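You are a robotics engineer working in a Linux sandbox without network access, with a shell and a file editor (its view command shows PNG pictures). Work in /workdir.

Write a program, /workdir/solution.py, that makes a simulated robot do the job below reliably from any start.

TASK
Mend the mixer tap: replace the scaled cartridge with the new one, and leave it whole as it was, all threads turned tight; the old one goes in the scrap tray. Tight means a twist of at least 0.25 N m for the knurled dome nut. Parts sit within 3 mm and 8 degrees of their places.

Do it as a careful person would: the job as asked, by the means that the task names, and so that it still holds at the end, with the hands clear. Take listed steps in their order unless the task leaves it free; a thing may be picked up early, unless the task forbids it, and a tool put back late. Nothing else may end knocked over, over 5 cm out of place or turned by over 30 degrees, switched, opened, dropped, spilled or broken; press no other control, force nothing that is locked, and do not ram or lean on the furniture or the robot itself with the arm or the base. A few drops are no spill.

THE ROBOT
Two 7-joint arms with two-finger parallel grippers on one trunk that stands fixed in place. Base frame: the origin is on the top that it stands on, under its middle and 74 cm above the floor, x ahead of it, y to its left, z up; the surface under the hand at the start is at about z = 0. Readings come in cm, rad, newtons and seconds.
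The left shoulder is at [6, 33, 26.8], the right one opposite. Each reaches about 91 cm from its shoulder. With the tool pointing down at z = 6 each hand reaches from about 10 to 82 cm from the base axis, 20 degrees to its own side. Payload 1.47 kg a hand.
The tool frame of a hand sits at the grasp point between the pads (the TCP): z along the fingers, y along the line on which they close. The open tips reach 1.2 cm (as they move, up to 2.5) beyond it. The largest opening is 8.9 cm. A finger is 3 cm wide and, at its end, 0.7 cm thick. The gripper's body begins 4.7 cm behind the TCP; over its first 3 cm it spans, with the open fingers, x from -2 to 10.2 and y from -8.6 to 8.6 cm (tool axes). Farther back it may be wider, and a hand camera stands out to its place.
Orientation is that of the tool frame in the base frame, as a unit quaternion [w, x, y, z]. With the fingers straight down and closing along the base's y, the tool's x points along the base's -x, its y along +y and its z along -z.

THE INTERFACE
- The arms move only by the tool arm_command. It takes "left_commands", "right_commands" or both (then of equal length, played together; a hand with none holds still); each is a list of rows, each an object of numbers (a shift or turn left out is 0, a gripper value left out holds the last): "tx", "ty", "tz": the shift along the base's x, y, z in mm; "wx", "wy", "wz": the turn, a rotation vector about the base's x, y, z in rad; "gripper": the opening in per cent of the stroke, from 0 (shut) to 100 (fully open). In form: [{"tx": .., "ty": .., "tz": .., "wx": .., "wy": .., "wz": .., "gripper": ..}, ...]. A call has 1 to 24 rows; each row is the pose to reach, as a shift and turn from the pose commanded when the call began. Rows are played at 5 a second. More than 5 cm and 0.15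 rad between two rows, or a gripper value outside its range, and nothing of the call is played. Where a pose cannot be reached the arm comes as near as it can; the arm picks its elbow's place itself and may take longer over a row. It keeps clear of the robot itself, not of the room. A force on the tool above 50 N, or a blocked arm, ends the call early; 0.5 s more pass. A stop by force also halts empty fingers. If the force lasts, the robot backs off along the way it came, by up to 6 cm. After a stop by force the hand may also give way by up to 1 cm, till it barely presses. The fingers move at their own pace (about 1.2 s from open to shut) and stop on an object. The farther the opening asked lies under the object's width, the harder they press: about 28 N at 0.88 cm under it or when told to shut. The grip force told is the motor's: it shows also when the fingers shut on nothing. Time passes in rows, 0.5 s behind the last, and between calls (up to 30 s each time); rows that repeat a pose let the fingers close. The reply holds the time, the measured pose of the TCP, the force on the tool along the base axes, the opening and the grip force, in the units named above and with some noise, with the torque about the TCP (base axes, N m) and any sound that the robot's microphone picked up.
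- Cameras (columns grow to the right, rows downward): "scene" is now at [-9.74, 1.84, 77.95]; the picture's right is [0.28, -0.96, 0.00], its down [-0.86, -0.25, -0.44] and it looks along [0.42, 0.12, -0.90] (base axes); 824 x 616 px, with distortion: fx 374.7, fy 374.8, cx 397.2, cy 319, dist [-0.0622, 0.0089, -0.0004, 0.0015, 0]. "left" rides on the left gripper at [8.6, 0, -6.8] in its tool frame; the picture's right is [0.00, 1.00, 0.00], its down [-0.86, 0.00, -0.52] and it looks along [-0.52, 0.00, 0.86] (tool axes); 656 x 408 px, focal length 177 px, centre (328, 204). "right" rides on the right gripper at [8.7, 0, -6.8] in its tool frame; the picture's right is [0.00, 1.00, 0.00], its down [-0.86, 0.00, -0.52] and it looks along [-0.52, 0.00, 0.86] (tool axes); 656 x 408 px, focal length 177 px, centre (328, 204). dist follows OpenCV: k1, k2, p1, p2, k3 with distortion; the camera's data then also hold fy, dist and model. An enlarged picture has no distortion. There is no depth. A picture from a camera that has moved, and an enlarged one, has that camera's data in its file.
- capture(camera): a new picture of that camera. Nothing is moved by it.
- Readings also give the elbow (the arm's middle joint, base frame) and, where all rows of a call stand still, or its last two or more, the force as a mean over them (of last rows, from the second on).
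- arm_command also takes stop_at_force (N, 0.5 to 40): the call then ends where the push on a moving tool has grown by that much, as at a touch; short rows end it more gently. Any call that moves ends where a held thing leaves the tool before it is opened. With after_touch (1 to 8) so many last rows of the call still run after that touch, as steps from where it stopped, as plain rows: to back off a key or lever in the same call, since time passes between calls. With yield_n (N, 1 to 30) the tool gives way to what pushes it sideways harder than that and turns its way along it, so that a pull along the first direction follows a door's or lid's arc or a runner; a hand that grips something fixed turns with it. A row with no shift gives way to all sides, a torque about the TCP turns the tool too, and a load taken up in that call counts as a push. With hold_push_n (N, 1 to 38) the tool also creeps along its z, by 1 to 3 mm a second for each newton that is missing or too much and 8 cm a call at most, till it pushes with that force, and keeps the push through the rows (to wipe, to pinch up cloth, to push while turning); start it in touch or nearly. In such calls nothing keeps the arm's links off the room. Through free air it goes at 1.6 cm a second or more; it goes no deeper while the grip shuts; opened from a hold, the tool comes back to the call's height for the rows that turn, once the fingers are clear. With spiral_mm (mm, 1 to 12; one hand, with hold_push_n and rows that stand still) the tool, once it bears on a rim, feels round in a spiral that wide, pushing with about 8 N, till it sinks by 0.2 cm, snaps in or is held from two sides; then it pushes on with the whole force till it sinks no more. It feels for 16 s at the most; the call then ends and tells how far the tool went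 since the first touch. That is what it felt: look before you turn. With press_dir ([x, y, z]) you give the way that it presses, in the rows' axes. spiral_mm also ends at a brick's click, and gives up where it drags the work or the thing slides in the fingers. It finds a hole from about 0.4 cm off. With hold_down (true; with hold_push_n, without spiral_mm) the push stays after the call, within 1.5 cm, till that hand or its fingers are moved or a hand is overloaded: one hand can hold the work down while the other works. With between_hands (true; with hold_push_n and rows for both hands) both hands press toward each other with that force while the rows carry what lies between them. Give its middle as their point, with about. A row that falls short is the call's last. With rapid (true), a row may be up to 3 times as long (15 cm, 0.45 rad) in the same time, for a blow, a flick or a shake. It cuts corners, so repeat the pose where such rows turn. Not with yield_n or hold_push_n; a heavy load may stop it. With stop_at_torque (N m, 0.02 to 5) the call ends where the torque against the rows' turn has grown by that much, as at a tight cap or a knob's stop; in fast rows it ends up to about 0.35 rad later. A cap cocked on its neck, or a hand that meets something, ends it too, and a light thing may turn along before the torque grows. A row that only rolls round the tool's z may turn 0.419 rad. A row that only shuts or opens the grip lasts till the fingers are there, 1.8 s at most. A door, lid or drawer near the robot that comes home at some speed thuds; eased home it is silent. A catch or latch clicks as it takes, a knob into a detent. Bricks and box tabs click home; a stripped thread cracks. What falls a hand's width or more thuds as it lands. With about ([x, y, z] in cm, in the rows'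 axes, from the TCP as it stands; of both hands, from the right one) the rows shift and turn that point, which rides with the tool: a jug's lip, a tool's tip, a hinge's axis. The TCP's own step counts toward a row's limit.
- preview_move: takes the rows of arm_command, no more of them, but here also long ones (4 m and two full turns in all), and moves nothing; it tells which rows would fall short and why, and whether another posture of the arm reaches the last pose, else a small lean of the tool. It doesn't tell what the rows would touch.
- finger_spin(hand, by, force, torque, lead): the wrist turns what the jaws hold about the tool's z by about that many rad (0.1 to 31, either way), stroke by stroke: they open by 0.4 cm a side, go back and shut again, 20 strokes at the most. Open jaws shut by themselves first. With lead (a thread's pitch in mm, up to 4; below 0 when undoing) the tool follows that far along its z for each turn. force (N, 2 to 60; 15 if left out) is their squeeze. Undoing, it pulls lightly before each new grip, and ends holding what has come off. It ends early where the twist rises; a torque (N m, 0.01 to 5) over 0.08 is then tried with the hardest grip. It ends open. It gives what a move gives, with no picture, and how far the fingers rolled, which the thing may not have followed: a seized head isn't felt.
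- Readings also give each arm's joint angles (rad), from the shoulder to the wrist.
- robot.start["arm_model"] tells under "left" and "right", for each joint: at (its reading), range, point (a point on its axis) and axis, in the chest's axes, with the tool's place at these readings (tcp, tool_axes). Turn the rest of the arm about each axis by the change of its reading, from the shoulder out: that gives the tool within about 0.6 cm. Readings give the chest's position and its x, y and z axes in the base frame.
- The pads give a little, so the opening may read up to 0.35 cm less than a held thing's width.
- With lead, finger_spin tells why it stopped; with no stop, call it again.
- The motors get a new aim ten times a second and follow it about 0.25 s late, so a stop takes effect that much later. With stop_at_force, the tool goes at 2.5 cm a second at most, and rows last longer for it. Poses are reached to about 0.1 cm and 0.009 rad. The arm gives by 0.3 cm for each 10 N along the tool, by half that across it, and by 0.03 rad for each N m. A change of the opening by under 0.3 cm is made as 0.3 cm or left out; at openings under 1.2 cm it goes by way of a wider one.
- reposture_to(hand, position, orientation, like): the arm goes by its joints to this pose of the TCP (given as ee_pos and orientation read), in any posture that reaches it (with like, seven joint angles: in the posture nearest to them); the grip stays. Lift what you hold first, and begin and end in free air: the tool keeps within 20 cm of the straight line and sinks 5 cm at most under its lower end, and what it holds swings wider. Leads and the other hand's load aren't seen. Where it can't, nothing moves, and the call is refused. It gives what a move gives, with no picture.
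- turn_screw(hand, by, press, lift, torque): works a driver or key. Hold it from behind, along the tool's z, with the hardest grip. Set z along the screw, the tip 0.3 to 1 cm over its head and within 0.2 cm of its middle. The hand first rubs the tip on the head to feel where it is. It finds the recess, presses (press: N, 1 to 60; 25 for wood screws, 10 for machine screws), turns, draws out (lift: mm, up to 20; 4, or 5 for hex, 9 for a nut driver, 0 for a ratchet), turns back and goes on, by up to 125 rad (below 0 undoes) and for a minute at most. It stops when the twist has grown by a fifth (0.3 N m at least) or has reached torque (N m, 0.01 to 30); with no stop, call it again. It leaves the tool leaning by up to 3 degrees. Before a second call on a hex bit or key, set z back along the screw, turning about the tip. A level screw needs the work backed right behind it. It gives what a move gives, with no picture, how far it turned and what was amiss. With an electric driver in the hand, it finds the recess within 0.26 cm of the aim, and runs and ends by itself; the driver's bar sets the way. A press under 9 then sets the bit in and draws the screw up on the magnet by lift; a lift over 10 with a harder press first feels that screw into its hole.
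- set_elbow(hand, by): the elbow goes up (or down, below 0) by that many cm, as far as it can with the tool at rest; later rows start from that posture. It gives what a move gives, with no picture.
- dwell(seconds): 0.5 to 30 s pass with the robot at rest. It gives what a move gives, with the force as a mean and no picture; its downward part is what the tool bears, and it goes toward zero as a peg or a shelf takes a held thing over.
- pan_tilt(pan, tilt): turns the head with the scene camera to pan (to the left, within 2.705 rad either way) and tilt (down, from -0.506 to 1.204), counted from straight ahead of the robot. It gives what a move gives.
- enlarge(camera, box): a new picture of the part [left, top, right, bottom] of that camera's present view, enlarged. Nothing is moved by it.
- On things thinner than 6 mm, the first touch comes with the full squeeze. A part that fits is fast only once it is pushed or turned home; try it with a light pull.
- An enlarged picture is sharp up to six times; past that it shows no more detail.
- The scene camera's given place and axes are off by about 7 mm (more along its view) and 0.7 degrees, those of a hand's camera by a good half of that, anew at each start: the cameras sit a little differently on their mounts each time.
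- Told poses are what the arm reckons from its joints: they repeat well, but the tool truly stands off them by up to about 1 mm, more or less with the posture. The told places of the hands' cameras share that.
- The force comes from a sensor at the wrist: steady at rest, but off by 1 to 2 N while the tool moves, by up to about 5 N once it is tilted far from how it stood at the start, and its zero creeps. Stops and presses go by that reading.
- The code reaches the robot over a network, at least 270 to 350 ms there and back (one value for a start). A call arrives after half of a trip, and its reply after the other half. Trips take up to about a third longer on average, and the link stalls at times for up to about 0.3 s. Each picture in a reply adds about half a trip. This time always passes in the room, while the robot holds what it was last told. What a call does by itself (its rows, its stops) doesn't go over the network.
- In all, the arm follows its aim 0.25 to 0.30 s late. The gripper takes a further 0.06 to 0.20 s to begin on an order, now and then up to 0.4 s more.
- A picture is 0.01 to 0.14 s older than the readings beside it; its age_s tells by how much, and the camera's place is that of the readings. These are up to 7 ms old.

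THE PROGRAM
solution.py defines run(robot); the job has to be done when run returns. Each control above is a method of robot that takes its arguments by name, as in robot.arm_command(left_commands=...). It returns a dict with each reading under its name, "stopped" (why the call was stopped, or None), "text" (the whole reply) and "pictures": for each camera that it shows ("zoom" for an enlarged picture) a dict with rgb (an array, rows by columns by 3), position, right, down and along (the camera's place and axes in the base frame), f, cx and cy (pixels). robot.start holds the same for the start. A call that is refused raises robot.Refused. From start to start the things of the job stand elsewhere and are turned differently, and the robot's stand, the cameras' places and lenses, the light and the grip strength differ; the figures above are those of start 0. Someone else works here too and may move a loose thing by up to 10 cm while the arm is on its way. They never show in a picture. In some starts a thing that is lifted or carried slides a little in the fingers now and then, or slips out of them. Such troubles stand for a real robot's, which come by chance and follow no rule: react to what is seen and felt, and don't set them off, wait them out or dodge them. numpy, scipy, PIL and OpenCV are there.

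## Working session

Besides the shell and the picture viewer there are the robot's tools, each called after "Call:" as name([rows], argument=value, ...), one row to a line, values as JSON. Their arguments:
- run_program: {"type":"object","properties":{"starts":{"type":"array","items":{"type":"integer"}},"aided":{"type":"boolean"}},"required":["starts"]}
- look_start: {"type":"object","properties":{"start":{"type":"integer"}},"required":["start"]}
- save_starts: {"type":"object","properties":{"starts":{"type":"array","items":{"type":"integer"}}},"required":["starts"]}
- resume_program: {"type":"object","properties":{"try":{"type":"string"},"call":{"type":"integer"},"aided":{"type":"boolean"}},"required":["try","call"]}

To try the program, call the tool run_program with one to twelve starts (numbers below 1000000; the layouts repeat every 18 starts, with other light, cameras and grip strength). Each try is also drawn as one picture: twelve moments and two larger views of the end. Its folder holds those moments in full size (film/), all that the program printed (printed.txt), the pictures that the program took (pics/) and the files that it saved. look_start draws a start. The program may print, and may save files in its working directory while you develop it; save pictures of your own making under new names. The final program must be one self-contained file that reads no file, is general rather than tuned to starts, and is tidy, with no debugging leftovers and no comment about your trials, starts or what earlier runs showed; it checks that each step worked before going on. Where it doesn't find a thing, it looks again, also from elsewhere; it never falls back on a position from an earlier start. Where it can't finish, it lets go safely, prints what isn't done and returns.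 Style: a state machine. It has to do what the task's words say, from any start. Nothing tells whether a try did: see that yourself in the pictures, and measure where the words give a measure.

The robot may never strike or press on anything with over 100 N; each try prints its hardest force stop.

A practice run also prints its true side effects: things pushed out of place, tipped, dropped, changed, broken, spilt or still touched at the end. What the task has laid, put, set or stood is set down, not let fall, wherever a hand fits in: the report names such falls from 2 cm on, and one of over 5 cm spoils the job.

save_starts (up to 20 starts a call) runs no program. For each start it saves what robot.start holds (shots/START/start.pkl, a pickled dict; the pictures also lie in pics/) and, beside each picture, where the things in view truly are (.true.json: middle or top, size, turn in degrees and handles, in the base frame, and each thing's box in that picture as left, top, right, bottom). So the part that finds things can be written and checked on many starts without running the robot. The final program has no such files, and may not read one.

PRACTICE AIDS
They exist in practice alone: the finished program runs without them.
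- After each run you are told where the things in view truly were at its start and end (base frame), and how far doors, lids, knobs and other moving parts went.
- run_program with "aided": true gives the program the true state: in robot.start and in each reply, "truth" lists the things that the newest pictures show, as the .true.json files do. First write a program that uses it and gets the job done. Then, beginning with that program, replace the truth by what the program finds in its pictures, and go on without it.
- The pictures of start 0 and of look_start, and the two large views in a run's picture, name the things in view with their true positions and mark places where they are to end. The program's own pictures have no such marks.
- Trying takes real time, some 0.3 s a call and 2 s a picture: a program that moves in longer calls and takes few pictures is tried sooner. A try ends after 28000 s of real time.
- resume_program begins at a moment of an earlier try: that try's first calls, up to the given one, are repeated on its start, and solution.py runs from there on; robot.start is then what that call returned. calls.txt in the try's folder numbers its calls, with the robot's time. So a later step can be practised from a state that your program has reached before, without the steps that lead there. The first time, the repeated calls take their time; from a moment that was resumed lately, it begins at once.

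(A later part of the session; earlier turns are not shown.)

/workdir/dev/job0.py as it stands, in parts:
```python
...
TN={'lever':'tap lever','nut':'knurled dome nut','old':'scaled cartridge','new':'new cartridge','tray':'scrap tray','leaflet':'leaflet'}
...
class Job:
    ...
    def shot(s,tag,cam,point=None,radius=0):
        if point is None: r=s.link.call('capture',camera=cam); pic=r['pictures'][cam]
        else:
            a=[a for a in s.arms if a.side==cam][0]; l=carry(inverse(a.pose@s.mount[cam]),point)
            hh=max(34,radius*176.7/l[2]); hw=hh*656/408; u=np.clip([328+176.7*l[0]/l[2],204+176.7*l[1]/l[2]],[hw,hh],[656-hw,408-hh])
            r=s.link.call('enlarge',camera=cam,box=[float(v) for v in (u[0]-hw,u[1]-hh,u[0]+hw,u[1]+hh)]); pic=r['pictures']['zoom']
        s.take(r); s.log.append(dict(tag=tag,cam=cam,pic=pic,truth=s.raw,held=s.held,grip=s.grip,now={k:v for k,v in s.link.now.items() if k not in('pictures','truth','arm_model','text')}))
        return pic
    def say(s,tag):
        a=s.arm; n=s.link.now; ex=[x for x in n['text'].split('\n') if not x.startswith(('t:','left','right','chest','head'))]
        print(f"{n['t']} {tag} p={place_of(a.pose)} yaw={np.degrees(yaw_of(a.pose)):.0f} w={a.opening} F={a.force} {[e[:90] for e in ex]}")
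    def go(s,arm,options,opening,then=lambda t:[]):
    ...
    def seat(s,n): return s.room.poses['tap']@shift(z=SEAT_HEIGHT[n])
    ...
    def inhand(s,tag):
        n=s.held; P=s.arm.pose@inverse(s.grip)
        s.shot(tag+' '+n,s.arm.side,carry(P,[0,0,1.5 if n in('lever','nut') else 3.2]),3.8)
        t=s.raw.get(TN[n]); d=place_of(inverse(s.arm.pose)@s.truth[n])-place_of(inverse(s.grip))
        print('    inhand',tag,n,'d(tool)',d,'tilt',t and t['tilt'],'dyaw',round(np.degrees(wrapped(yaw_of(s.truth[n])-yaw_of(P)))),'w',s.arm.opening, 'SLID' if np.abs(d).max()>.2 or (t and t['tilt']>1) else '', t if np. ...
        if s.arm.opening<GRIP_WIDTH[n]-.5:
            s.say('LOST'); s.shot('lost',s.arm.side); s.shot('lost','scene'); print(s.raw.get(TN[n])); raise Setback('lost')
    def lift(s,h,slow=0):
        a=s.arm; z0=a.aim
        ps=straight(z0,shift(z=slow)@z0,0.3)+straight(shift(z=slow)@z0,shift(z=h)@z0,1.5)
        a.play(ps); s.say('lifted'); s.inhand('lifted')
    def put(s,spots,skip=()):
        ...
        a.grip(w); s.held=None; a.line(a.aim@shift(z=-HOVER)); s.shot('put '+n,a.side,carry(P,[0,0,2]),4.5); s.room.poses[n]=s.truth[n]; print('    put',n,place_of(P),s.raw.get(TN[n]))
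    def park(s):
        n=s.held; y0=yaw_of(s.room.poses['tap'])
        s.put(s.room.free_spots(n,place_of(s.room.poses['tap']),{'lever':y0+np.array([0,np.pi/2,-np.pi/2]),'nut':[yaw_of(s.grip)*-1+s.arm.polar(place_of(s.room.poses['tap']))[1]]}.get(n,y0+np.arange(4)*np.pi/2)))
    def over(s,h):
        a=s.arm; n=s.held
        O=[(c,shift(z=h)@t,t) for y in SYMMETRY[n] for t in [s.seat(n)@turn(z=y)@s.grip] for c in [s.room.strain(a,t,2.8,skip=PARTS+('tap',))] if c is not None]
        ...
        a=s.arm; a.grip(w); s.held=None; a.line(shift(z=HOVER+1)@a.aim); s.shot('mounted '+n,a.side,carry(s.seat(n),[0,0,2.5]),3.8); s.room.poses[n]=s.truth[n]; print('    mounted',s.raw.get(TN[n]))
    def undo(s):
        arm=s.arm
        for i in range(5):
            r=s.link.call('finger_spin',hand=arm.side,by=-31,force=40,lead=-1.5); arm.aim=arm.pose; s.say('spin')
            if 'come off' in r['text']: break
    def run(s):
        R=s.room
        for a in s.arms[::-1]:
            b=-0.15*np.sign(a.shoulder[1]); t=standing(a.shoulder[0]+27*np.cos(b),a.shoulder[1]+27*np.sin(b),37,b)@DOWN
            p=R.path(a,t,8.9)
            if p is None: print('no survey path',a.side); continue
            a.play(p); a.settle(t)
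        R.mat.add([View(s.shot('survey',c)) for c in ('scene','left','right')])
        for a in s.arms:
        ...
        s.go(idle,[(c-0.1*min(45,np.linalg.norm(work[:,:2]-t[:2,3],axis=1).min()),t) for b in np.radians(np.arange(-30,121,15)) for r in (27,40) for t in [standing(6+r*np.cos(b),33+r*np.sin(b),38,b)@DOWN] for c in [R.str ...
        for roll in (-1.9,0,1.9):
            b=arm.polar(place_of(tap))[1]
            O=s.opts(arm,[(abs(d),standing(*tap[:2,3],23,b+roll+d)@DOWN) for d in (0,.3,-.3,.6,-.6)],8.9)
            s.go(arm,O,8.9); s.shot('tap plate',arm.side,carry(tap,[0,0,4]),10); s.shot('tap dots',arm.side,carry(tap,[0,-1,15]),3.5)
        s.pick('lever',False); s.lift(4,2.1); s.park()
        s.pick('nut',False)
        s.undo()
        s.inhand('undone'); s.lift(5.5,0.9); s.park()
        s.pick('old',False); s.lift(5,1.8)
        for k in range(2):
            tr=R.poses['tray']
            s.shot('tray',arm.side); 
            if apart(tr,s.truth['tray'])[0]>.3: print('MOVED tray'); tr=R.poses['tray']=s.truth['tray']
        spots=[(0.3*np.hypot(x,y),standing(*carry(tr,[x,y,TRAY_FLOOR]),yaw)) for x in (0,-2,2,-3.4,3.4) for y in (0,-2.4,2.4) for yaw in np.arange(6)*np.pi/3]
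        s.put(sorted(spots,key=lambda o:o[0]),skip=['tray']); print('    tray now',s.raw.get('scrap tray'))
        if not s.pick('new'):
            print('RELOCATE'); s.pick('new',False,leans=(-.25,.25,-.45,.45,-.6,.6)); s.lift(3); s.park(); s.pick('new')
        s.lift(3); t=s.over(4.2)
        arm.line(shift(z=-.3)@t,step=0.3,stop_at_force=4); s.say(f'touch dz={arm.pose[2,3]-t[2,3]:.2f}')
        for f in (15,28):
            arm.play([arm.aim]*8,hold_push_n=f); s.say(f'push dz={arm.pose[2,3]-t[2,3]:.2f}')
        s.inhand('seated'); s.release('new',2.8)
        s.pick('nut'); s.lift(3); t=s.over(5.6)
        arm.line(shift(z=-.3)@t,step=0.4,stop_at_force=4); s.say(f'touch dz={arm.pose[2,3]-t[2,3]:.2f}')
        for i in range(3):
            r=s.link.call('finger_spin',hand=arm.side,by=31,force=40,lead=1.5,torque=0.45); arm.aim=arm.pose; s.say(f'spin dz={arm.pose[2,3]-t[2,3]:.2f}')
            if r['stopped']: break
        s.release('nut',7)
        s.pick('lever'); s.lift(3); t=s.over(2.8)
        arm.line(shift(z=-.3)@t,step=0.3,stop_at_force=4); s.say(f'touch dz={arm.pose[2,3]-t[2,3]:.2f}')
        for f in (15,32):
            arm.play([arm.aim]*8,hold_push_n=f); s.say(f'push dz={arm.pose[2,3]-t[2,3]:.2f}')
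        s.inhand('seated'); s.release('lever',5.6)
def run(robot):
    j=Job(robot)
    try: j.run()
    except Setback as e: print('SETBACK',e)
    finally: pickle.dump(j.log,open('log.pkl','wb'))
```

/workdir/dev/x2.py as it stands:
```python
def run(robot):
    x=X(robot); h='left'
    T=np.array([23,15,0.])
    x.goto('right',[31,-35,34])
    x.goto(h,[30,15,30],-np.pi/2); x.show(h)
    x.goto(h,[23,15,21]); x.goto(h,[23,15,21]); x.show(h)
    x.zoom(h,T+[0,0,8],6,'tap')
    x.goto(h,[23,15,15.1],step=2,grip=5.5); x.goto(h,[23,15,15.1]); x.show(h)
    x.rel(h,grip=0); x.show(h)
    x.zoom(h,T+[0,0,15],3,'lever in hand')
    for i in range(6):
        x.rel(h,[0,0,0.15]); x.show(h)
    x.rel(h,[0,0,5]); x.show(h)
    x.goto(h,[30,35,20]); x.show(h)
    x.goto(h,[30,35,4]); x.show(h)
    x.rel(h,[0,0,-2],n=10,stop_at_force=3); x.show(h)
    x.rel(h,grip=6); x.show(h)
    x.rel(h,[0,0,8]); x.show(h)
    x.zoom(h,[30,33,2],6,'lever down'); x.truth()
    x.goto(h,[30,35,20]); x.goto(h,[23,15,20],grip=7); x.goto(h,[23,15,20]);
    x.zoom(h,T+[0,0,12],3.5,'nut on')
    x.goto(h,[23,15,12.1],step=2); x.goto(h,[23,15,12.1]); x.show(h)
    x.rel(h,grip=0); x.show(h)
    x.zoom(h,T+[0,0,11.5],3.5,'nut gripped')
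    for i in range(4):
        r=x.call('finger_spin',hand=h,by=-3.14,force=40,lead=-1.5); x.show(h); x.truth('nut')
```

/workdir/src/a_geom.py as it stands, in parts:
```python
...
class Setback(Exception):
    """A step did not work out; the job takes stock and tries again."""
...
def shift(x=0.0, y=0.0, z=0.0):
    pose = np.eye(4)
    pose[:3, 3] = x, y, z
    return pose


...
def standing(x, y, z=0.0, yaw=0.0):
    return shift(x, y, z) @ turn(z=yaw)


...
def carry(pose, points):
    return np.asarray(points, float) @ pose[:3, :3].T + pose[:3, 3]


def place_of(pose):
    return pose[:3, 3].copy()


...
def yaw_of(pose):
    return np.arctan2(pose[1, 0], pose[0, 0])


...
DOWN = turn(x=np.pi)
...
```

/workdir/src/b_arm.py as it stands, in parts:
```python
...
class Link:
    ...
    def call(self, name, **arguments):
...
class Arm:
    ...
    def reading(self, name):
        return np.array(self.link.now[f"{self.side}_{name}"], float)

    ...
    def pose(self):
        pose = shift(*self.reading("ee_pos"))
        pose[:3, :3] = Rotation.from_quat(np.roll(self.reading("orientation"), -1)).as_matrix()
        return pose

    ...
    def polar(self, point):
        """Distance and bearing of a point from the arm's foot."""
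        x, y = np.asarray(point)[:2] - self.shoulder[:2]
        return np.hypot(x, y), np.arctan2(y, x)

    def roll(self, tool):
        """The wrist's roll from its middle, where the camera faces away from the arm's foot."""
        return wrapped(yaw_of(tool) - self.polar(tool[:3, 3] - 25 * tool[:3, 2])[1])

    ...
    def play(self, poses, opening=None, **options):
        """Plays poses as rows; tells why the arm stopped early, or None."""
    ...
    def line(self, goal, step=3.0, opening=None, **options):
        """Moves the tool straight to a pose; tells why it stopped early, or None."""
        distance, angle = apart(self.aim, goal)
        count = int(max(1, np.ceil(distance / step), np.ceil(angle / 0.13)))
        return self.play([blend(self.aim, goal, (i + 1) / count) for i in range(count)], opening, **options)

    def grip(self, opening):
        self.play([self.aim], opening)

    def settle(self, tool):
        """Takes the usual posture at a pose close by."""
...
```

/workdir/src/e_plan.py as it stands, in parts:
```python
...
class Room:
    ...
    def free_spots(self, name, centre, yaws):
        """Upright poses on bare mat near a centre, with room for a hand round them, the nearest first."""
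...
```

```bash
cd /workdir && cut -c1-260 runs/011_start3/printed.txt | tail -42; cat dev/tab.py; python3 dev/tab.py
```

```text
found ['lever', 'nut', 'new', 'tray', 'leaflet'] [ 85.91  87.1   82.36  72.    89.16 101.24 106.42]
59.1 gripped lever p=[23.01 14.94 15.15] yaw=90 w=3.8 F=[0.  0.6 0.1] []
    inhand gripped lever d(tool) [ 0.01 -0.01  0.01] tilt 0 dyaw 0 w 3.8  
62.1 lifted p=[23.02 14.94 19.15] yaw=90 w=3.8 F=[-0.1  0.5 -1.2] ['heard: pop']
    inhand lifted lever d(tool) [ 0.11 -0.02  0.01] tilt 0 dyaw 0 w 3.8  
    inhand carried lever d(tool) [ 0.08 -0.08  0.02] tilt 0 dyaw 0 w 3.8  
73.8 down p=[28.99 31.08  2.7 ] yaw=-0 w=3.8 F=[-0.1 -0.4  0.2] ['stopped in row 7 (right hand): the force on the tool changed by as much as was asked; the ']
    put lever [29. 31.  0.] {'name': 'tap lever', 'centre': [25.6, 31.1, 1.7], 'size': [3.8, 10.7, 3.4], 'yaw': -90.0, 'tilt': 0, 'foot_top_z': [0.0, 3.4]}
87.8 gripped nut p=[22.98 15.01 12.21] yaw=60 w=5.28 F=[0.  0.5 0.5] []
    inhand gripped nut d(tool) [-0.    0.02  0.04] tilt 0 dyaw 0 w 5.28  
90.4 stroke 2.7 M=[ 0.14  0.07 -0.04] q=[ 0.84  0.28  0.41  2.03 -0.14  0.86 -2.4 ] p=[23.01 15.   12.26] yaw=-146 w=5.28 F=[ 0.5 -1.2  3.2] []
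       {'name': 'knurled dome nut', 'centre': [23.0, 15.0, 11.0], 'size': [5.2, 5.2, 2.6], 'yaw': 154.0, 'tilt': 0, 'foot_top_z': [9.7, 12.3]}
102.6 stroke 7.7 M=[-0.02 -0.05 -0.07] q=[ 0.83  0.28  0.42  2.03 -0.15  0.86 -2.4 ] p=[22.98 14.99 12.39] yaw=-146 w=5.28 F=[ 0.  -0.9  2.9] []
       {'name': 'knurled dome nut', 'centre': [23.0, 15.0, 11.1], 'size': [5.2, 5.2, 2.6], 'yaw': 81.0, 'tilt': 0, 'foot_top_z': [9.8, 12.4]}
113.8 stroke 12.7 M=[-0.04  0.01 -0.04] q=[ 0.82  0.28  0.43  2.04 -0.15  0.86 -2.4 ] p=[23.   15.02 12.53] yaw=-146 w=5.24 F=[ 0.4 -1.   2.9] []
       {'name': 'knurled dome nut', 'centre': [23.0, 15.0, 11.2], 'size': [5.2, 5.2, 2.6], 'yaw': 7.0, 'tilt': 0, 'foot_top_z': [9.9, 12.5]}
125.1 stroke 17.7 M=[-0.06  0.04 -0.05] q=[ 0.82  0.27  0.44  2.03 -0.15  0.86 -2.39] p=[22.95 14.98 12.68] yaw=-146 w=5.28 F=[-0.3 -1.4  5. ] []
       {'name': 'knurled dome nut', 'centre': [23.0, 15.0, 11.3], 'size': [5.2, 5.2, 2.6], 'yaw': -66.0, 'tilt': 0, 'foot_top_z': [10.0, 12.6]}
136.9 stroke 22.7 M=[-0.04  0.01 -0.03] q=[ 0.82  0.27  0.44  2.03 -0.15  0.86 -2.4 ] p=[23.03 15.01 12.74] yaw=-146 w=5.28 F=[ 0.4 -0.9  2.5] []
       {'name': 'knurled dome nut', 'centre': [23.0, 15.0, 11.4], 'size': [5.2, 5.2, 2.6], 'yaw': -139.0, 'tilt': 0, 'foot_top_z': [10.1, 12.7]}
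137.9 pull p=[23.03 15.01 12.74] yaw=-146 w=5.28 F=[ 1.5  2.3 -3.6] []
    inhand undone nut d(tool) [ 0.04 -0.    0.07] tilt 0 dyaw 67 w 5.28  
140.4 lifted p=[23.01 15.   17.82] yaw=-146 w=0.6 F=[ 0.2  0.2 -0.3] ['stopped in row 7 (right hand): the held thing left the tool; the commanded pose is now the']
    inhand lifted nut d(tool) [0.   0.02 5.15] tilt 0 dyaw 60 w 0.6 SLID {'name': 'knurled dome nut', 'centre': [23.0, 15.0, 11.4], 'size': [5.2, 5.2, 2.6], 'yaw': -146.0, 'tilt': 0, 'foot_top_z': [10.1, 12.7]}
140.4 LOST p=[23.01 15.   17.82] yaw=-146 w=0.6 F=[ 0.2  0.2 -0.3] ['stopped in row 7 (right hand): the held thing left the tool; the commanded pose is now the']
{'name': 'knurled dome nut', 'centre': [23.0, 15.0, 11.4], 'size': [5.2, 5.2, 2.6], 'yaw': -146.0, 'tilt': 0, 'foot_top_z': [10.1, 12.7]}
SETBACK lost
import json,pickle,glob,cv2,numpy as np
for s in range(18):
    th={}
    for f in glob.glob(f'shots/{s}/pics/*.true.json'):
        for t in json.load(open(f))['things']: th[t['name']]=t
    d=pickle.load(open(f'shots/{s}/start.pkl','rb'))
    print(s,'L',d['left_ee_pos'],'R',d['right_ee_pos'],d['head pan, tilt'],d['chest position'])
    for n,t in th.items():
        if n!='scrap': print('   ',n,t.get('centre'),t['size'],t['yaw'])
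for c in ['scene','left','right']:
    ims=[cv2.imread(f'shots/{s}/pics/000_{c}.png') for s in range(18)]
    for k in range(3):
        sub=ims[k*6:k*6+6]
        sub=[cv2.resize(i,(660,int(660*i.shape[0]/i.shape[1]))) for i in sub]
        cv2.imwrite(f'dev/sheet_{c}_{k}.png',np.vstack([np.hstack(sub[:3]),np.hstack(sub[3:])]))
0 L [32.55, 42.36, 35.65] R [31.62, 5.48, 37.34] [0.286, 1.121] [-0.01, -0.01, 26.77]
    new cartridge [13.0, 10.1, 3.3] [4.0, 3.5, 6.5] 11.0
    knurled dome nut [18.0, 25.0, 10.9] [5.2, 5.2, 2.6] 0.0
    tap lever [18.0, 21.5, 14.1] [3.8, 10.7, 3.4] 0.0
    leaflet [39.6, 37.4, 13.3] [42.0, 19.3, 26.5] -75.0
    scrap tray [18.9, -10.4, 1.5] [13.0, 11.0, 3.0] -65.0
1 L [31.43, 45.19, 43.54] R [31.68, 4.61, 40.13] [0.215, 1.103] [0.0, 0.0, 26.8]
    new cartridge [21.1, 26.3, 3.3] [4.0, 3.5, 6.5] -143.0
    knurled dome nut [33.9, 22.6, 10.9] [5.2, 5.2, 2.6] -45.0
    tap lever [31.5, 20.2, 14.1] [3.8, 10.7, 3.4] -45.0
    leaflet [52.7, 6.1, 13.3] [42.0, 19.3, 26.5] -130.0
    scrap tray [20.8, 10.5, 1.5] [13.0, 11.0, 3.0] -53.0
2 L [31.1, 23.79, 42.32] R [31.97, -2.88, 36.67] [0.063, 1.201] [0.0, 0.01, 26.79]
    new cartridge [11.0, 1.2, 3.3] [4.0, 3.5, 6.5] 122.0
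    knurled dome nut [18.0, 15.0, 10.9] [5.2, 5.2, 2.6] 0.0
    tap lever [18.0, 11.5, 14.1] [3.8, 10.7, 3.4] 0.0
    leaflet [49.8, 3.4, 13.3] [42.0, 19.3, 26.5] -103.0
    scrap tray [18.8, -15.9, 1.5] [13.0, 11.0, 3.0] -118.0
3 L [38.78, 44.21, 43.63] R [38.98, 3.91, 33.75] [-0.005, 1.117] [0.01, -0.01, 26.79]
    new cartridge [15.7, 23.6, 3.3] [4.0, 3.5, 6.5] -70.0
    knurled dome nut [23.0, 15.0, 10.9] [5.2, 5.2, 2.6] 0.0
    tap lever [23.0, 11.5, 14.1] [3.8, 10.7, 3.4] 0.0
    leaflet [53.1, 4.7, 13.3] [42.0, 19.3, 26.5] -69.0
    scrap tray [29.2, -13.9, 1.5] [13.0, 11.0, 3.0] -87.0
4 L [34.68, 39.99, 37.27] R [46.18, 2.82, 35.59] [0.236, 1.124] [0.0, 0.01, 26.81]
    new cartridge [18.6, 25.5, 3.3] [4.0, 3.5, 6.5] -87.0
    knurled dome nut [33.9, 22.6, 10.9] [5.2, 5.2, 2.6] -45.0
    tap lever [31.5, 20.2, 14.1] [3.8, 10.7, 3.4] -45.0
    leaflet [50.4, 11.0, 13.3] [42.0, 19.3, 26.5] -129.0
5 L [38.64, -6.29, 31.36] R [37.42, -48.87, 37.59] [-0.689, 1.014] [-0.0, -0.01, 26.79]
    new cartridge [29.5, -32.1, 3.3] [4.0, 3.5, 6.5] -7.0
    knurled dome nut [23.0, -15.0, 10.9] [5.2, 5.2, 2.6] 0.0
    tap lever [23.0, -18.5, 14.1] [3.8, 10.7, 3.4] 0.0
    leaflet [50.8, -11.6, 13.3] [42.0, 19.3, 26.5] -102.0
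    scrap tray [17.2, -47.9, 1.5] [13.0, 11.0, 3.0] -92.0
6 L [39.15, -1.62, 36.78] R [35.73, -29.39, 34.89] [-0.229, 1.016] [-0.01, 0.0, 26.81]
    new cartridge [30.7, -1.2, 3.3] [4.0, 3.5, 6.5] 9.0
    knurled dome nut [19.8, -8.5, 10.9] [5.2, 5.2, 2.6] 45.0
    tap lever [22.2, -10.9, 14.1] [3.8, 10.7, 3.4] 45.0
    leaflet [48.1, 4.2, 13.3] [42.0, 19.3, 26.5] -50.0
    scrap tray [49.8, -26.6, 1.5] [13.0, 11.0, 3.0] -67.0
7 L [34.75, 53.75, 36.06] R [31.65, 4.92, 37.89] [0.052, 1.115] [-0.0, 0.01, 26.78]
    new cartridge [18.0, 14.4, 3.3] [4.0, 3.5, 6.5] 73.0
    knurled dome nut [33.9, 22.6, 10.9] [5.2, 5.2, 2.6] -45.0
    tap lever [31.5, 20.2, 14.1] [3.8, 10.7, 3.4] -45.0
    scrap tray [23.7, -0.5, 1.5] [13.0, 11.0, 3.0] 160.0
    leaflet [56.4, 12.6, 13.3] [42.0, 19.3, 26.5] -118.0
8 L [34.59, 47.84, 41.93] R [39.17, 0.73, 38.07] [0.066, 1.051] [-0.01, -0.0, 26.81]
    new cartridge [23.6, 12.4, 3.3] [4.0, 3.5, 6.5] -132.0
    knurled dome nut [33.9, 22.6, 10.9] [5.2, 5.2, 2.6] -45.0
    tap lever [31.5, 20.2, 14.1] [3.8, 10.7, 3.4] -45.0
    leaflet [60.5, 14.3, 13.3] [42.0, 19.3, 26.5] -116.0
    scrap tray [25.1, -2.2, 1.5] [13.0, 11.0, 3.0] -51.0
9 L [39.1, -1.68, 40.44] R [30.25, -40.51, 41.7] [-0.517, 0.909] [-0.0, -0.03, 26.78]
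    new cartridge [46.5, -27.2, 3.3] [4.0, 3.5, 6.5] -11.0
    knurled dome nut [34.0, -22.6, 10.9] [5.2, 5.2, 2.6] 45.0
    tap lever [36.4, -25.1, 14.1] [3.8, 10.7, 3.4] 45.0
    leaflet [50.9, 5.7, 13.3] [42.0, 19.3, 26.5] -37.0
10 L [31.78, 22.92, 40.97] R [38.72, -5.55, 33.52] [0.063, 1.077] [0.0, -0.0, 26.8]
    new cartridge [11.0, 1.0, 3.3] [4.0, 3.5, 6.5] -133.0
    knurled dome nut [18.0, 10.0, 10.9] [5.2, 5.2, 2.6] 0.0
    tap lever [18.0, 6.5, 14.1] [3.8, 10.7, 3.4] 0.0
    leaflet [51.4, 10.8, 13.3] [42.0, 19.3, 26.5] -100.0
    scrap tray [24.3, -12.0, 1.5] [13.0, 11.0, 3.0] -140.0
11 L [39.12, -1.61, 36.78] R [37.09, -52.0, 37.39] [-0.44, 0.911] [-0.02, -0.01, 26.8]
    new cartridge [48.5, -52.0, 3.3] [4.0, 3.5, 6.5] -138.0
    knurled dome nut [34.0, -22.6, 10.9] [5.2, 5.2, 2.6] 45.0
    tap lever [36.4, -25.1, 14.1] [3.8, 10.7, 3.4] 45.0
    leaflet [49.9, -0.1, 13.3] [42.0, 19.3, 26.5] -47.0
    scrap tray [55.0, -33.9, 1.5] [13.0, 11.0, 3.0] -28.0
12 L [38.99, -3.87, 31.33] R [35.31, -53.44, 37.72] [-0.41, 1.094] [0.02, 0.01, 26.81]
    new cartridge [27.8, -19.1, 3.3] [4.0, 3.5, 6.5] 55.0
    knurled dome nut [23.0, -5.0, 10.9] [5.2, 5.2, 2.6] 0.0
    tap lever [23.0, -8.5, 14.1] [3.8, 10.7, 3.4] 0.0
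    leaflet [49.8, 0.8, 13.3] [42.0, 19.3, 26.5] -92.0
    scrap tray [20.8, -38.7, 1.5] [13.0, 11.0, 3.0] -105.0
13 L [31.71, -4.74, 38.49] R [36.86, -40.64, 39.12] [-0.567, 1.051] [-0.0, -0.01, 26.81]
    new cartridge [20.2, -29.8, 3.3] [4.0, 3.5, 6.5] -167.0
    knurled dome nut [19.8, -8.5, 10.9] [5.2, 5.2, 2.6] 45.0
    tap lever [22.2, -10.9, 14.1] [3.8, 10.7, 3.4] 45.0
    leaflet [36.8, 6.1, 13.3] [42.0, 19.3, 26.5] -25.0
    scrap tray [36.3, -39.7, 1.5] [13.0, 11.0, 3.0] -79.0
14 L [46.22, -1.18, 35.18] R [35.37, -50.23, 42.68] [-0.445, 1.011] [0.0, 0.01, 26.81]
    new cartridge [18.5, -40.4, 3.3] [4.0, 3.5, 6.5] 101.0
    knurled dome nut [26.9, -15.5, 10.9] [5.2, 5.2, 2.6] 45.0
    tap lever [29.3, -18.0, 14.1] [3.8, 10.7, 3.4] 45.0
    leaflet [49.5, -8.0, 13.3] [42.0, 19.3, 26.5] -38.0
15 L [32.09, 37.07, 37.1] R [31.86, 3.51, 43.36] [-0.012, 1.199] [-0.0, 0.0, 26.78]
    new cartridge [13.2, 18.5, 3.3] [4.0, 3.5, 6.5] -140.0
    knurled dome nut [26.9, 22.6, 10.9] [5.2, 5.2, 2.6] -45.0
    tap lever [24.4, 20.2, 14.1] [3.8, 10.7, 3.4] -45.0
    leaflet [48.8, 11.6, 13.3] [42.0, 19.3, 26.5] -126.0
16 L [44.28, 46.08, 33.91] R [38.56, 6.82, 35.42] [0.052, 1.21] [-0.01, 0.0, 26.8]
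    new cartridge [3.1, 14.3, 3.3] [4.0, 3.5, 6.5] 132.0
    knurled dome nut [26.9, 15.6, 10.9] [5.2, 5.2, 2.6] -45.0
    tap lever [24.4, 13.1, 14.1] [3.8, 10.7, 3.4] -45.0
    leaflet [52.8, 0.1, 13.3] [42.0, 19.3, 26.5] -150.0
    scrap tray [12.5, -4.6, 1.5] [13.0, 11.0, 3.0] -130.0
17 L [35.06, 17.47, 33.5] R [36.14, -15.13, 42.29] [-0.021, 1.176] [0.0, -0.0, 26.81]
    new cartridge [22.4, -5.2, 3.3] [4.0, 3.5, 6.5] -21.0
    knurled dome nut [18.0, 10.0, 10.9] [5.2, 5.2, 2.6] 0.0
    tap lever [18.0, 6.5, 14.1] [3.8, 10.7, 3.4] 0.0
    leaflet [49.2, 2.0, 13.3] [42.0, 19.3, 26.5] -94.0
    scrap tray [23.5, -18.8, 1.5] [13.0, 11.0, 3.0] -57.0
```

```bash
cd /workdir && python3 - <<'E'
import re
s=open('dev/job0.py').read()
old=s[s.index("    def undo(s):"):s.index("    def run(s):")]
new='''    def undo(s):
        a=s.arm; c=place_of(a.aim); b=a.polar(c)[1]; roll=a.roll(a.aim); turned=0
        at=lambda r: standing(c[0],c[1],c[2]+min(0.6,turned*0.15/2/np.pi),b+r)@DOWN
        sweep=lambda r0,r1:[at(r) for r in np.linspace(r0,r1,int(np.ceil(abs(r1-r0)/0.41))+1)[1:]]
        for k in range(10):
            st=a.play(sweep(roll,2.6)); turned+=2.6-roll; s.say(f'stroke {turned:.1f} M={a.reading("moment")}')
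            st=a.line(shift(z=0.9)@at(2.6),step=0.1,stop_at_force=6); s.say('pull')
            if not st: return
            a.play([at(2.6)]); a.grip(6.4); a.play(sweep(2.6,-2.6)); a.settle(at(-2.6)); a.grip(0); roll=-2.6
        raise Setback('nut stays')
'''
s=s.replace(old,new)
s=s.replace("""        for i in range(3):
            r=s.link.call('finger_spin',hand=arm.side,by=31,force=40,lead=1.5,torque=0.45); arm.aim=arm.pose; s.say(f'spin dz={arm.pose[2,3]-t[2,3]:.2f}')
            if r['stopped']: break
""","""        for i in range(6):
            r=s.link.call('finger_spin',hand=arm.side,by=12.5,force=40,lead=1.5,torque=0.45); arm.aim=arm.pose; s.say(f'spin dz={arm.pose[2,3]-t[2,3]:.2f}')
            s.shot('spun',arm.side,carry(s.seat('nut'),[0,0,1.5]),3.8); print('      ',s.raw.get(TN['nut']))
            if r['stopped']: break
""")
s=s.replace("s.inhand('undone'); s.lift(5.5,0.9); s.park()","s.inhand('undone'); s.lift(4.6); s.park()")
s=s.replace("""    def park(s):
        n=s.held; y0=yaw_of(s.room.poses['tap'])
        s.put(s.room.free_spots(n,place_of(s.room.poses['tap']),{'lever':y0+np.array([0,np.pi/2,-np.pi/2]),'nut':[yaw_of(s.grip)*-1+s.arm.polar(place_of(s.room.poses['tap']))[1]]}.get(n,y0+np.arange(4)*np.pi/2)))
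""","""    def park(s):
        n=s.held; y0=yaw_of(s.room.poses['tap'])
        spots=s.room.free_spots(n,place_of(s.room.poses['tap']),{'lever':y0+np.array([0,np.pi/2,-np.pi/2]),'nut':[yaw_of(s.grip)*-1+s.arm.polar(place_of(s.room.poses['tap']))[1]]}.get(n,y0+np.arange(4)*np.pi/2))
        s.put([o for o in spots if 24<s.arm.polar(place_of(o[1]))[0]<60])
""")
s=s.replace("print(f\"{n['t']} {tag} p={place_of(a.pose)} yaw={np.degrees(yaw_of(a.pose)):.0f} w={a.opening} F={a.force} {[e[:90] for e in ex]}\")","print(f\"{n['t']} {tag} p={place_of(a.pose)} yaw={np.degrees(yaw_of(a.pose)):.0f} w={a.opening} F={a.force} {[e[:160] for e in ex]}\")")
open('dev/job0.py','w').write(s)
E
cat src/a_geom.py src/b_arm.py src/c_parts.py src/d_vision.py src/e_plan.py dev/job0.py > solution.py
```

```text
(no output)
```

Call:
run_program(starts=[3,14], aided=true)

```text
start 3: the program ran to its end; ended at 402 s after 179 calls; force stops 0; side effects: none; picture: runs/013_start3/film.png
truly, at the start (base frame, cm): new cartridge middle [15.7, 23.6, 3.3], turned -70.0 degrees; knurled dome nut middle [23.0, 15.0, 10.9], turned 0.0 degrees; tap lever middle [23.0, 11.5, 14.1], turned 0.0 degrees; scrap top [29.2, -13.9, 0.4], turned -87.0 degrees; leaflet middle [53.1, 4.7, 13.3], turned -69.0 degrees; scrap tray middle [29.2, -13.9, 1.5], turned -87.0 degrees
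truly, at the end (base frame, cm): new cartridge middle [23.0, 15.0, 11.0], turned 0.0 degrees; knurled dome nut middle [23.0, 15.0, 10.9], turned 57.0 degrees; tap lever middle [1.7, 15.0, 1.7], turned -90.0 degrees; scaled cartridge middle [29.2, -13.9, 3.7], turned -60.0 degrees; scrap top [29.2, -13.9, 0.4], turned -87.0 degrees; leaflet middle [53.1, 4.7, 13.3], turned -69.0 degrees; scrap tray middle [29.2, -13.9, 1.5], turned -87.0 degrees
ed new d(tool) [ 0.    0.04 -0.02] tilt 0 dyaw 0 w 1.0  
237.0 lifted p=[13.02 -6.88  9.95] yaw=-0 w=1.0 F=[ 0.4  0.3 -0.6] []
    inhand lifted new d(tool) [-0.01  0.02 -0.  ] tilt 0 dyaw 0 w 1.0  
    inhand over new d(tool) [0.06 0.07 0.01] tilt 0 dyaw 0 w 1.0  
246.3 touch dz=1.94 p=[23.02 15.05 16.59] yaw=90 w=1.0 F=[0.4 0.5 0.2] ["stopped in row 10 (right hand): the force on the tool changed by as much as was asked; the commanded pose now lies on the row's line, as far along as the tool g"]
248.7 push dz=1.33 p=[23.03 15.06 15.98] yaw=90 w=1.0 F=[-1.9 -5.4 12.9] []
251.1 push dz=-0.02 p=[23.04 15.06 14.63] yaw=90 w=1.0 F=[ -5.3 -14.7  28.3] []
    inhand seated new d(tool) [ 0.06 -0.04 -0.02] tilt 0 dyaw 0 w 1.0  
    mounted {'name': 'new cartridge', 'centre': [23.0, 15.0, 11.0], 'size': [4.0, 3.5, 6.5], 'yaw': 0.0, 'tilt': 0, 'foot_top_z': [7.7, 14.2]}
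265.1 gripped nut p=[35.    0.98  2.57] yaw=61 w=5.2 F=[0.5 0.4 0.2] []
    inhand gripped nut d(tool) [ 0.01 -0.01  0.  ] tilt 0 dyaw 0 w 5.2  
266.7 lifted p=[34.99  0.99  5.56] yaw=61 w=5.2 F=[ 0.1  0.2 -1.1] []
    inhand lifted nut d(tool) [ 0.01  0.   -0.01] tilt 0 dyaw 0 w 5.2  
    inhand over nut d(tool) [-0.01 -0.02 -0.01] tilt 0 dyaw 0 w 5.2  
276.1 touch dz=0.64 p=[22.99 15.01 12.81] yaw=60 w=5.2 F=[0.6 0.7 0.9] ["stopped in row 14 (right hand): the force on the tool changed by as much as was asked; the commanded pose now lies on the row's line, as far along as the tool g"]
329.4 spin dz=0.44 p=[22.97 14.99 12.61] yaw=64 w=6.56 F=[-0.1  0.1  0.2] ['fingers rolled: 12.497', 'strokes: 6']
       {'name': 'knurled dome nut', 'centre': [23.0, 15.0, 11.2], 'size': [5.2, 5.2, 2.6], 'yaw': 64.0, 'tilt': 0, 'foot_top_z': [9.9, 12.5]}
384.9 spin dz=0.11 p=[22.97 15.07 12.28] yaw=68 w=6.56 F=[0.3 0.2 0.1] ['fingers rolled: 12.497', 'strokes: 6']
       {'name': 'knurled dome nut', 'centre': [23.0, 15.0, 10.9], 'size': [5.2, 5.2, 2.6], 'yaw': 68.0, 'tilt': 0, 'foot_top_z': [9.6, 12.2]}
398.9 spin dz=0.08 p=[22.99 15.05 12.25] yaw=57 w=6.56 F=[0.4 0.3 0.2] ['fingers rolled: 0.035', 'strokes: 2', 'stopped: the twist at the wrist rose to the torque asked for']
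       {'name': 'knurled dome nut', 'centre': [23.0, 15.0, 10.9], 'size': [5.2, 5.2, 2.6], 'yaw': 57.0, 'tilt': 0, 'foot_top_z': [9.6, 12.2]}
    mounted {'name': 'knurled dome nut', 'centre': [23.0, 15.0, 10.9], 'size': [5.2, 5.2, 2.6], 'yaw': 57.0, 'tilt': 0, 'foot_top_z': [9.6, 12.2]}
   no path
   no path
   no path
   no path
SETBACK no way

start 14: the program crashed; ended at 269 s after 160 calls; force stops 0; side effects: none; picture: runs/013_start14/film.png
truly, at the start (base frame, cm): new cartridge middle [18.5, -40.4, 3.3], turned 101.0 degrees; knurled dome nut middle [26.9, -15.5, 10.9], turned 45.0 degrees; tap lever middle [29.3, -18.0, 14.1], turned 45.0 degrees; scrap top [44.7, -34.5, 0.4], turned -51.0 degrees; leaflet middle [49.5, -8.0, 13.3], turned -38.0 degrees
truly, at the end (base frame, cm): new cartridge middle [26.9, -15.5, 11.0], turned 45.0 degrees; knurled dome nut middle [26.9, 4.9, 1.3], turned 88.0 degrees; tap lever middle [16.5, 0.1, 1.7], turned -45.0 degrees; scaled cartridge middle [44.8, -34.6, 3.7], turned -120.0 degrees; scrap top [44.7, -34.5, 0.4], turned -51.0 degrees; leaflet middle [49.5, -8.0, 13.3], turned -38.0 degrees
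0 dyaw 0 w 0.99  
    inhand carried new d(tool) [ 0.   -0.05  0.04] tilt 0 dyaw 0 w 0.99  
228.3 down p=[ 29.48 -42.12   7.18] yaw=-45 w=0.99 F=[0.2 0.5 0.4] ["stopped in row 5 (right hand): the force on the tool changed by as much as was asked; the commanded pose now lies on the row's line, as far along as the tool go"]
    put new [ 28.9 -41.5   0. ] {'name': 'new cartridge', 'centre': [28.9, -41.5, 3.3], 'size': [4.0, 3.5, 6.5], 'yaw': 45.0, 'tilt': 0, 'foot_top_z': [0.0, 6.5]}
239.1 gripped new p=[ 28.88 -41.46   7.  ] yaw=-45 w=0.99 F=[0.1 0.2 0.1] []
    inhand gripped new d(tool) [ 0.05 -0.    0.05] tilt 0 dyaw 0 w 0.99  
240.9 lifted p=[ 28.89 -41.43   9.94] yaw=-45 w=0.99 F=[ 0.3  0.3 -0.6] []
    inhand lifted new d(tool) [ 0.13 -0.05 -0.01] tilt 0 dyaw 0 w 0.99  
    inhand over new d(tool) [ 0.05 -0.02 -0.  ] tilt 0 dyaw 0 w 0.99  
249.8 touch dz=2.59 p=[ 26.89 -15.5   17.24] yaw=-45 w=0.99 F=[-0.3 -0.1 -0.4] ["stopped in row 7 (right hand): the force on the tool changed by as much as was asked; the commanded pose now lies on the row's line, as far along as the tool go"]
252.3 push dz=1.54 p=[ 26.9  -15.43  16.19] yaw=-45 w=0.99 F=[-6.  -4.2 14.5] []
254.8 push dz=0.05 p=[ 26.9  -15.45  14.7 ] yaw=-45 w=0.99 F=[-10.2  -8.   24.9] []
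    inhand seated new d(tool) [0.04 0.02 0.05] tilt 1 dyaw 0 w 0.99  
    mounted {'name': 'new cartridge', 'centre': [26.9, -15.5, 11.0], 'size': [4.0, 3.5, 6.5], 'yaw': 45.0, 'tilt': 1, 'foot_top_z': [7.7, 14.3]}
MOVED nut [25.  12.6  0. ] {'name': 'knurled dome nut', 'centre': [26.9, 4.9, 1.3], 'size': [5.2, 5.2, 2.6], 'yaw': 88.0, 'tilt': 0, 'foot_top_z': [0.0, 2.6]}
269.1 lifted p=[25.   12.6  10.11] yaw=60 w=7.05 F=[0.2 0.3 0.1] []
Traceback (most recent call last):
  File "solution.py", line 709, in run
    try: j.run()
         ~~~~~^^
  File "solution.py", line 695, in run
    s.pick('nut'); s.lift(3); t=s.over(5.6)
                   ~~~~~~^^^
  File "solution.py", line 622, in lift
    a.play(ps); s.say('lifted'); s.inhand('lifted')
                                 ~~~~~~~~^^^^^^^^^^
  File "solution.py", line 614, in inhand
    s.shot(tag+' '+n,s.arm.side,carry(P,[0,0,1.5 if n in('lever','nut') else 3.2]),3.8)
           ~~~~~~~^~
TypeError: can only concatenate str (not "NoneType") to str
```

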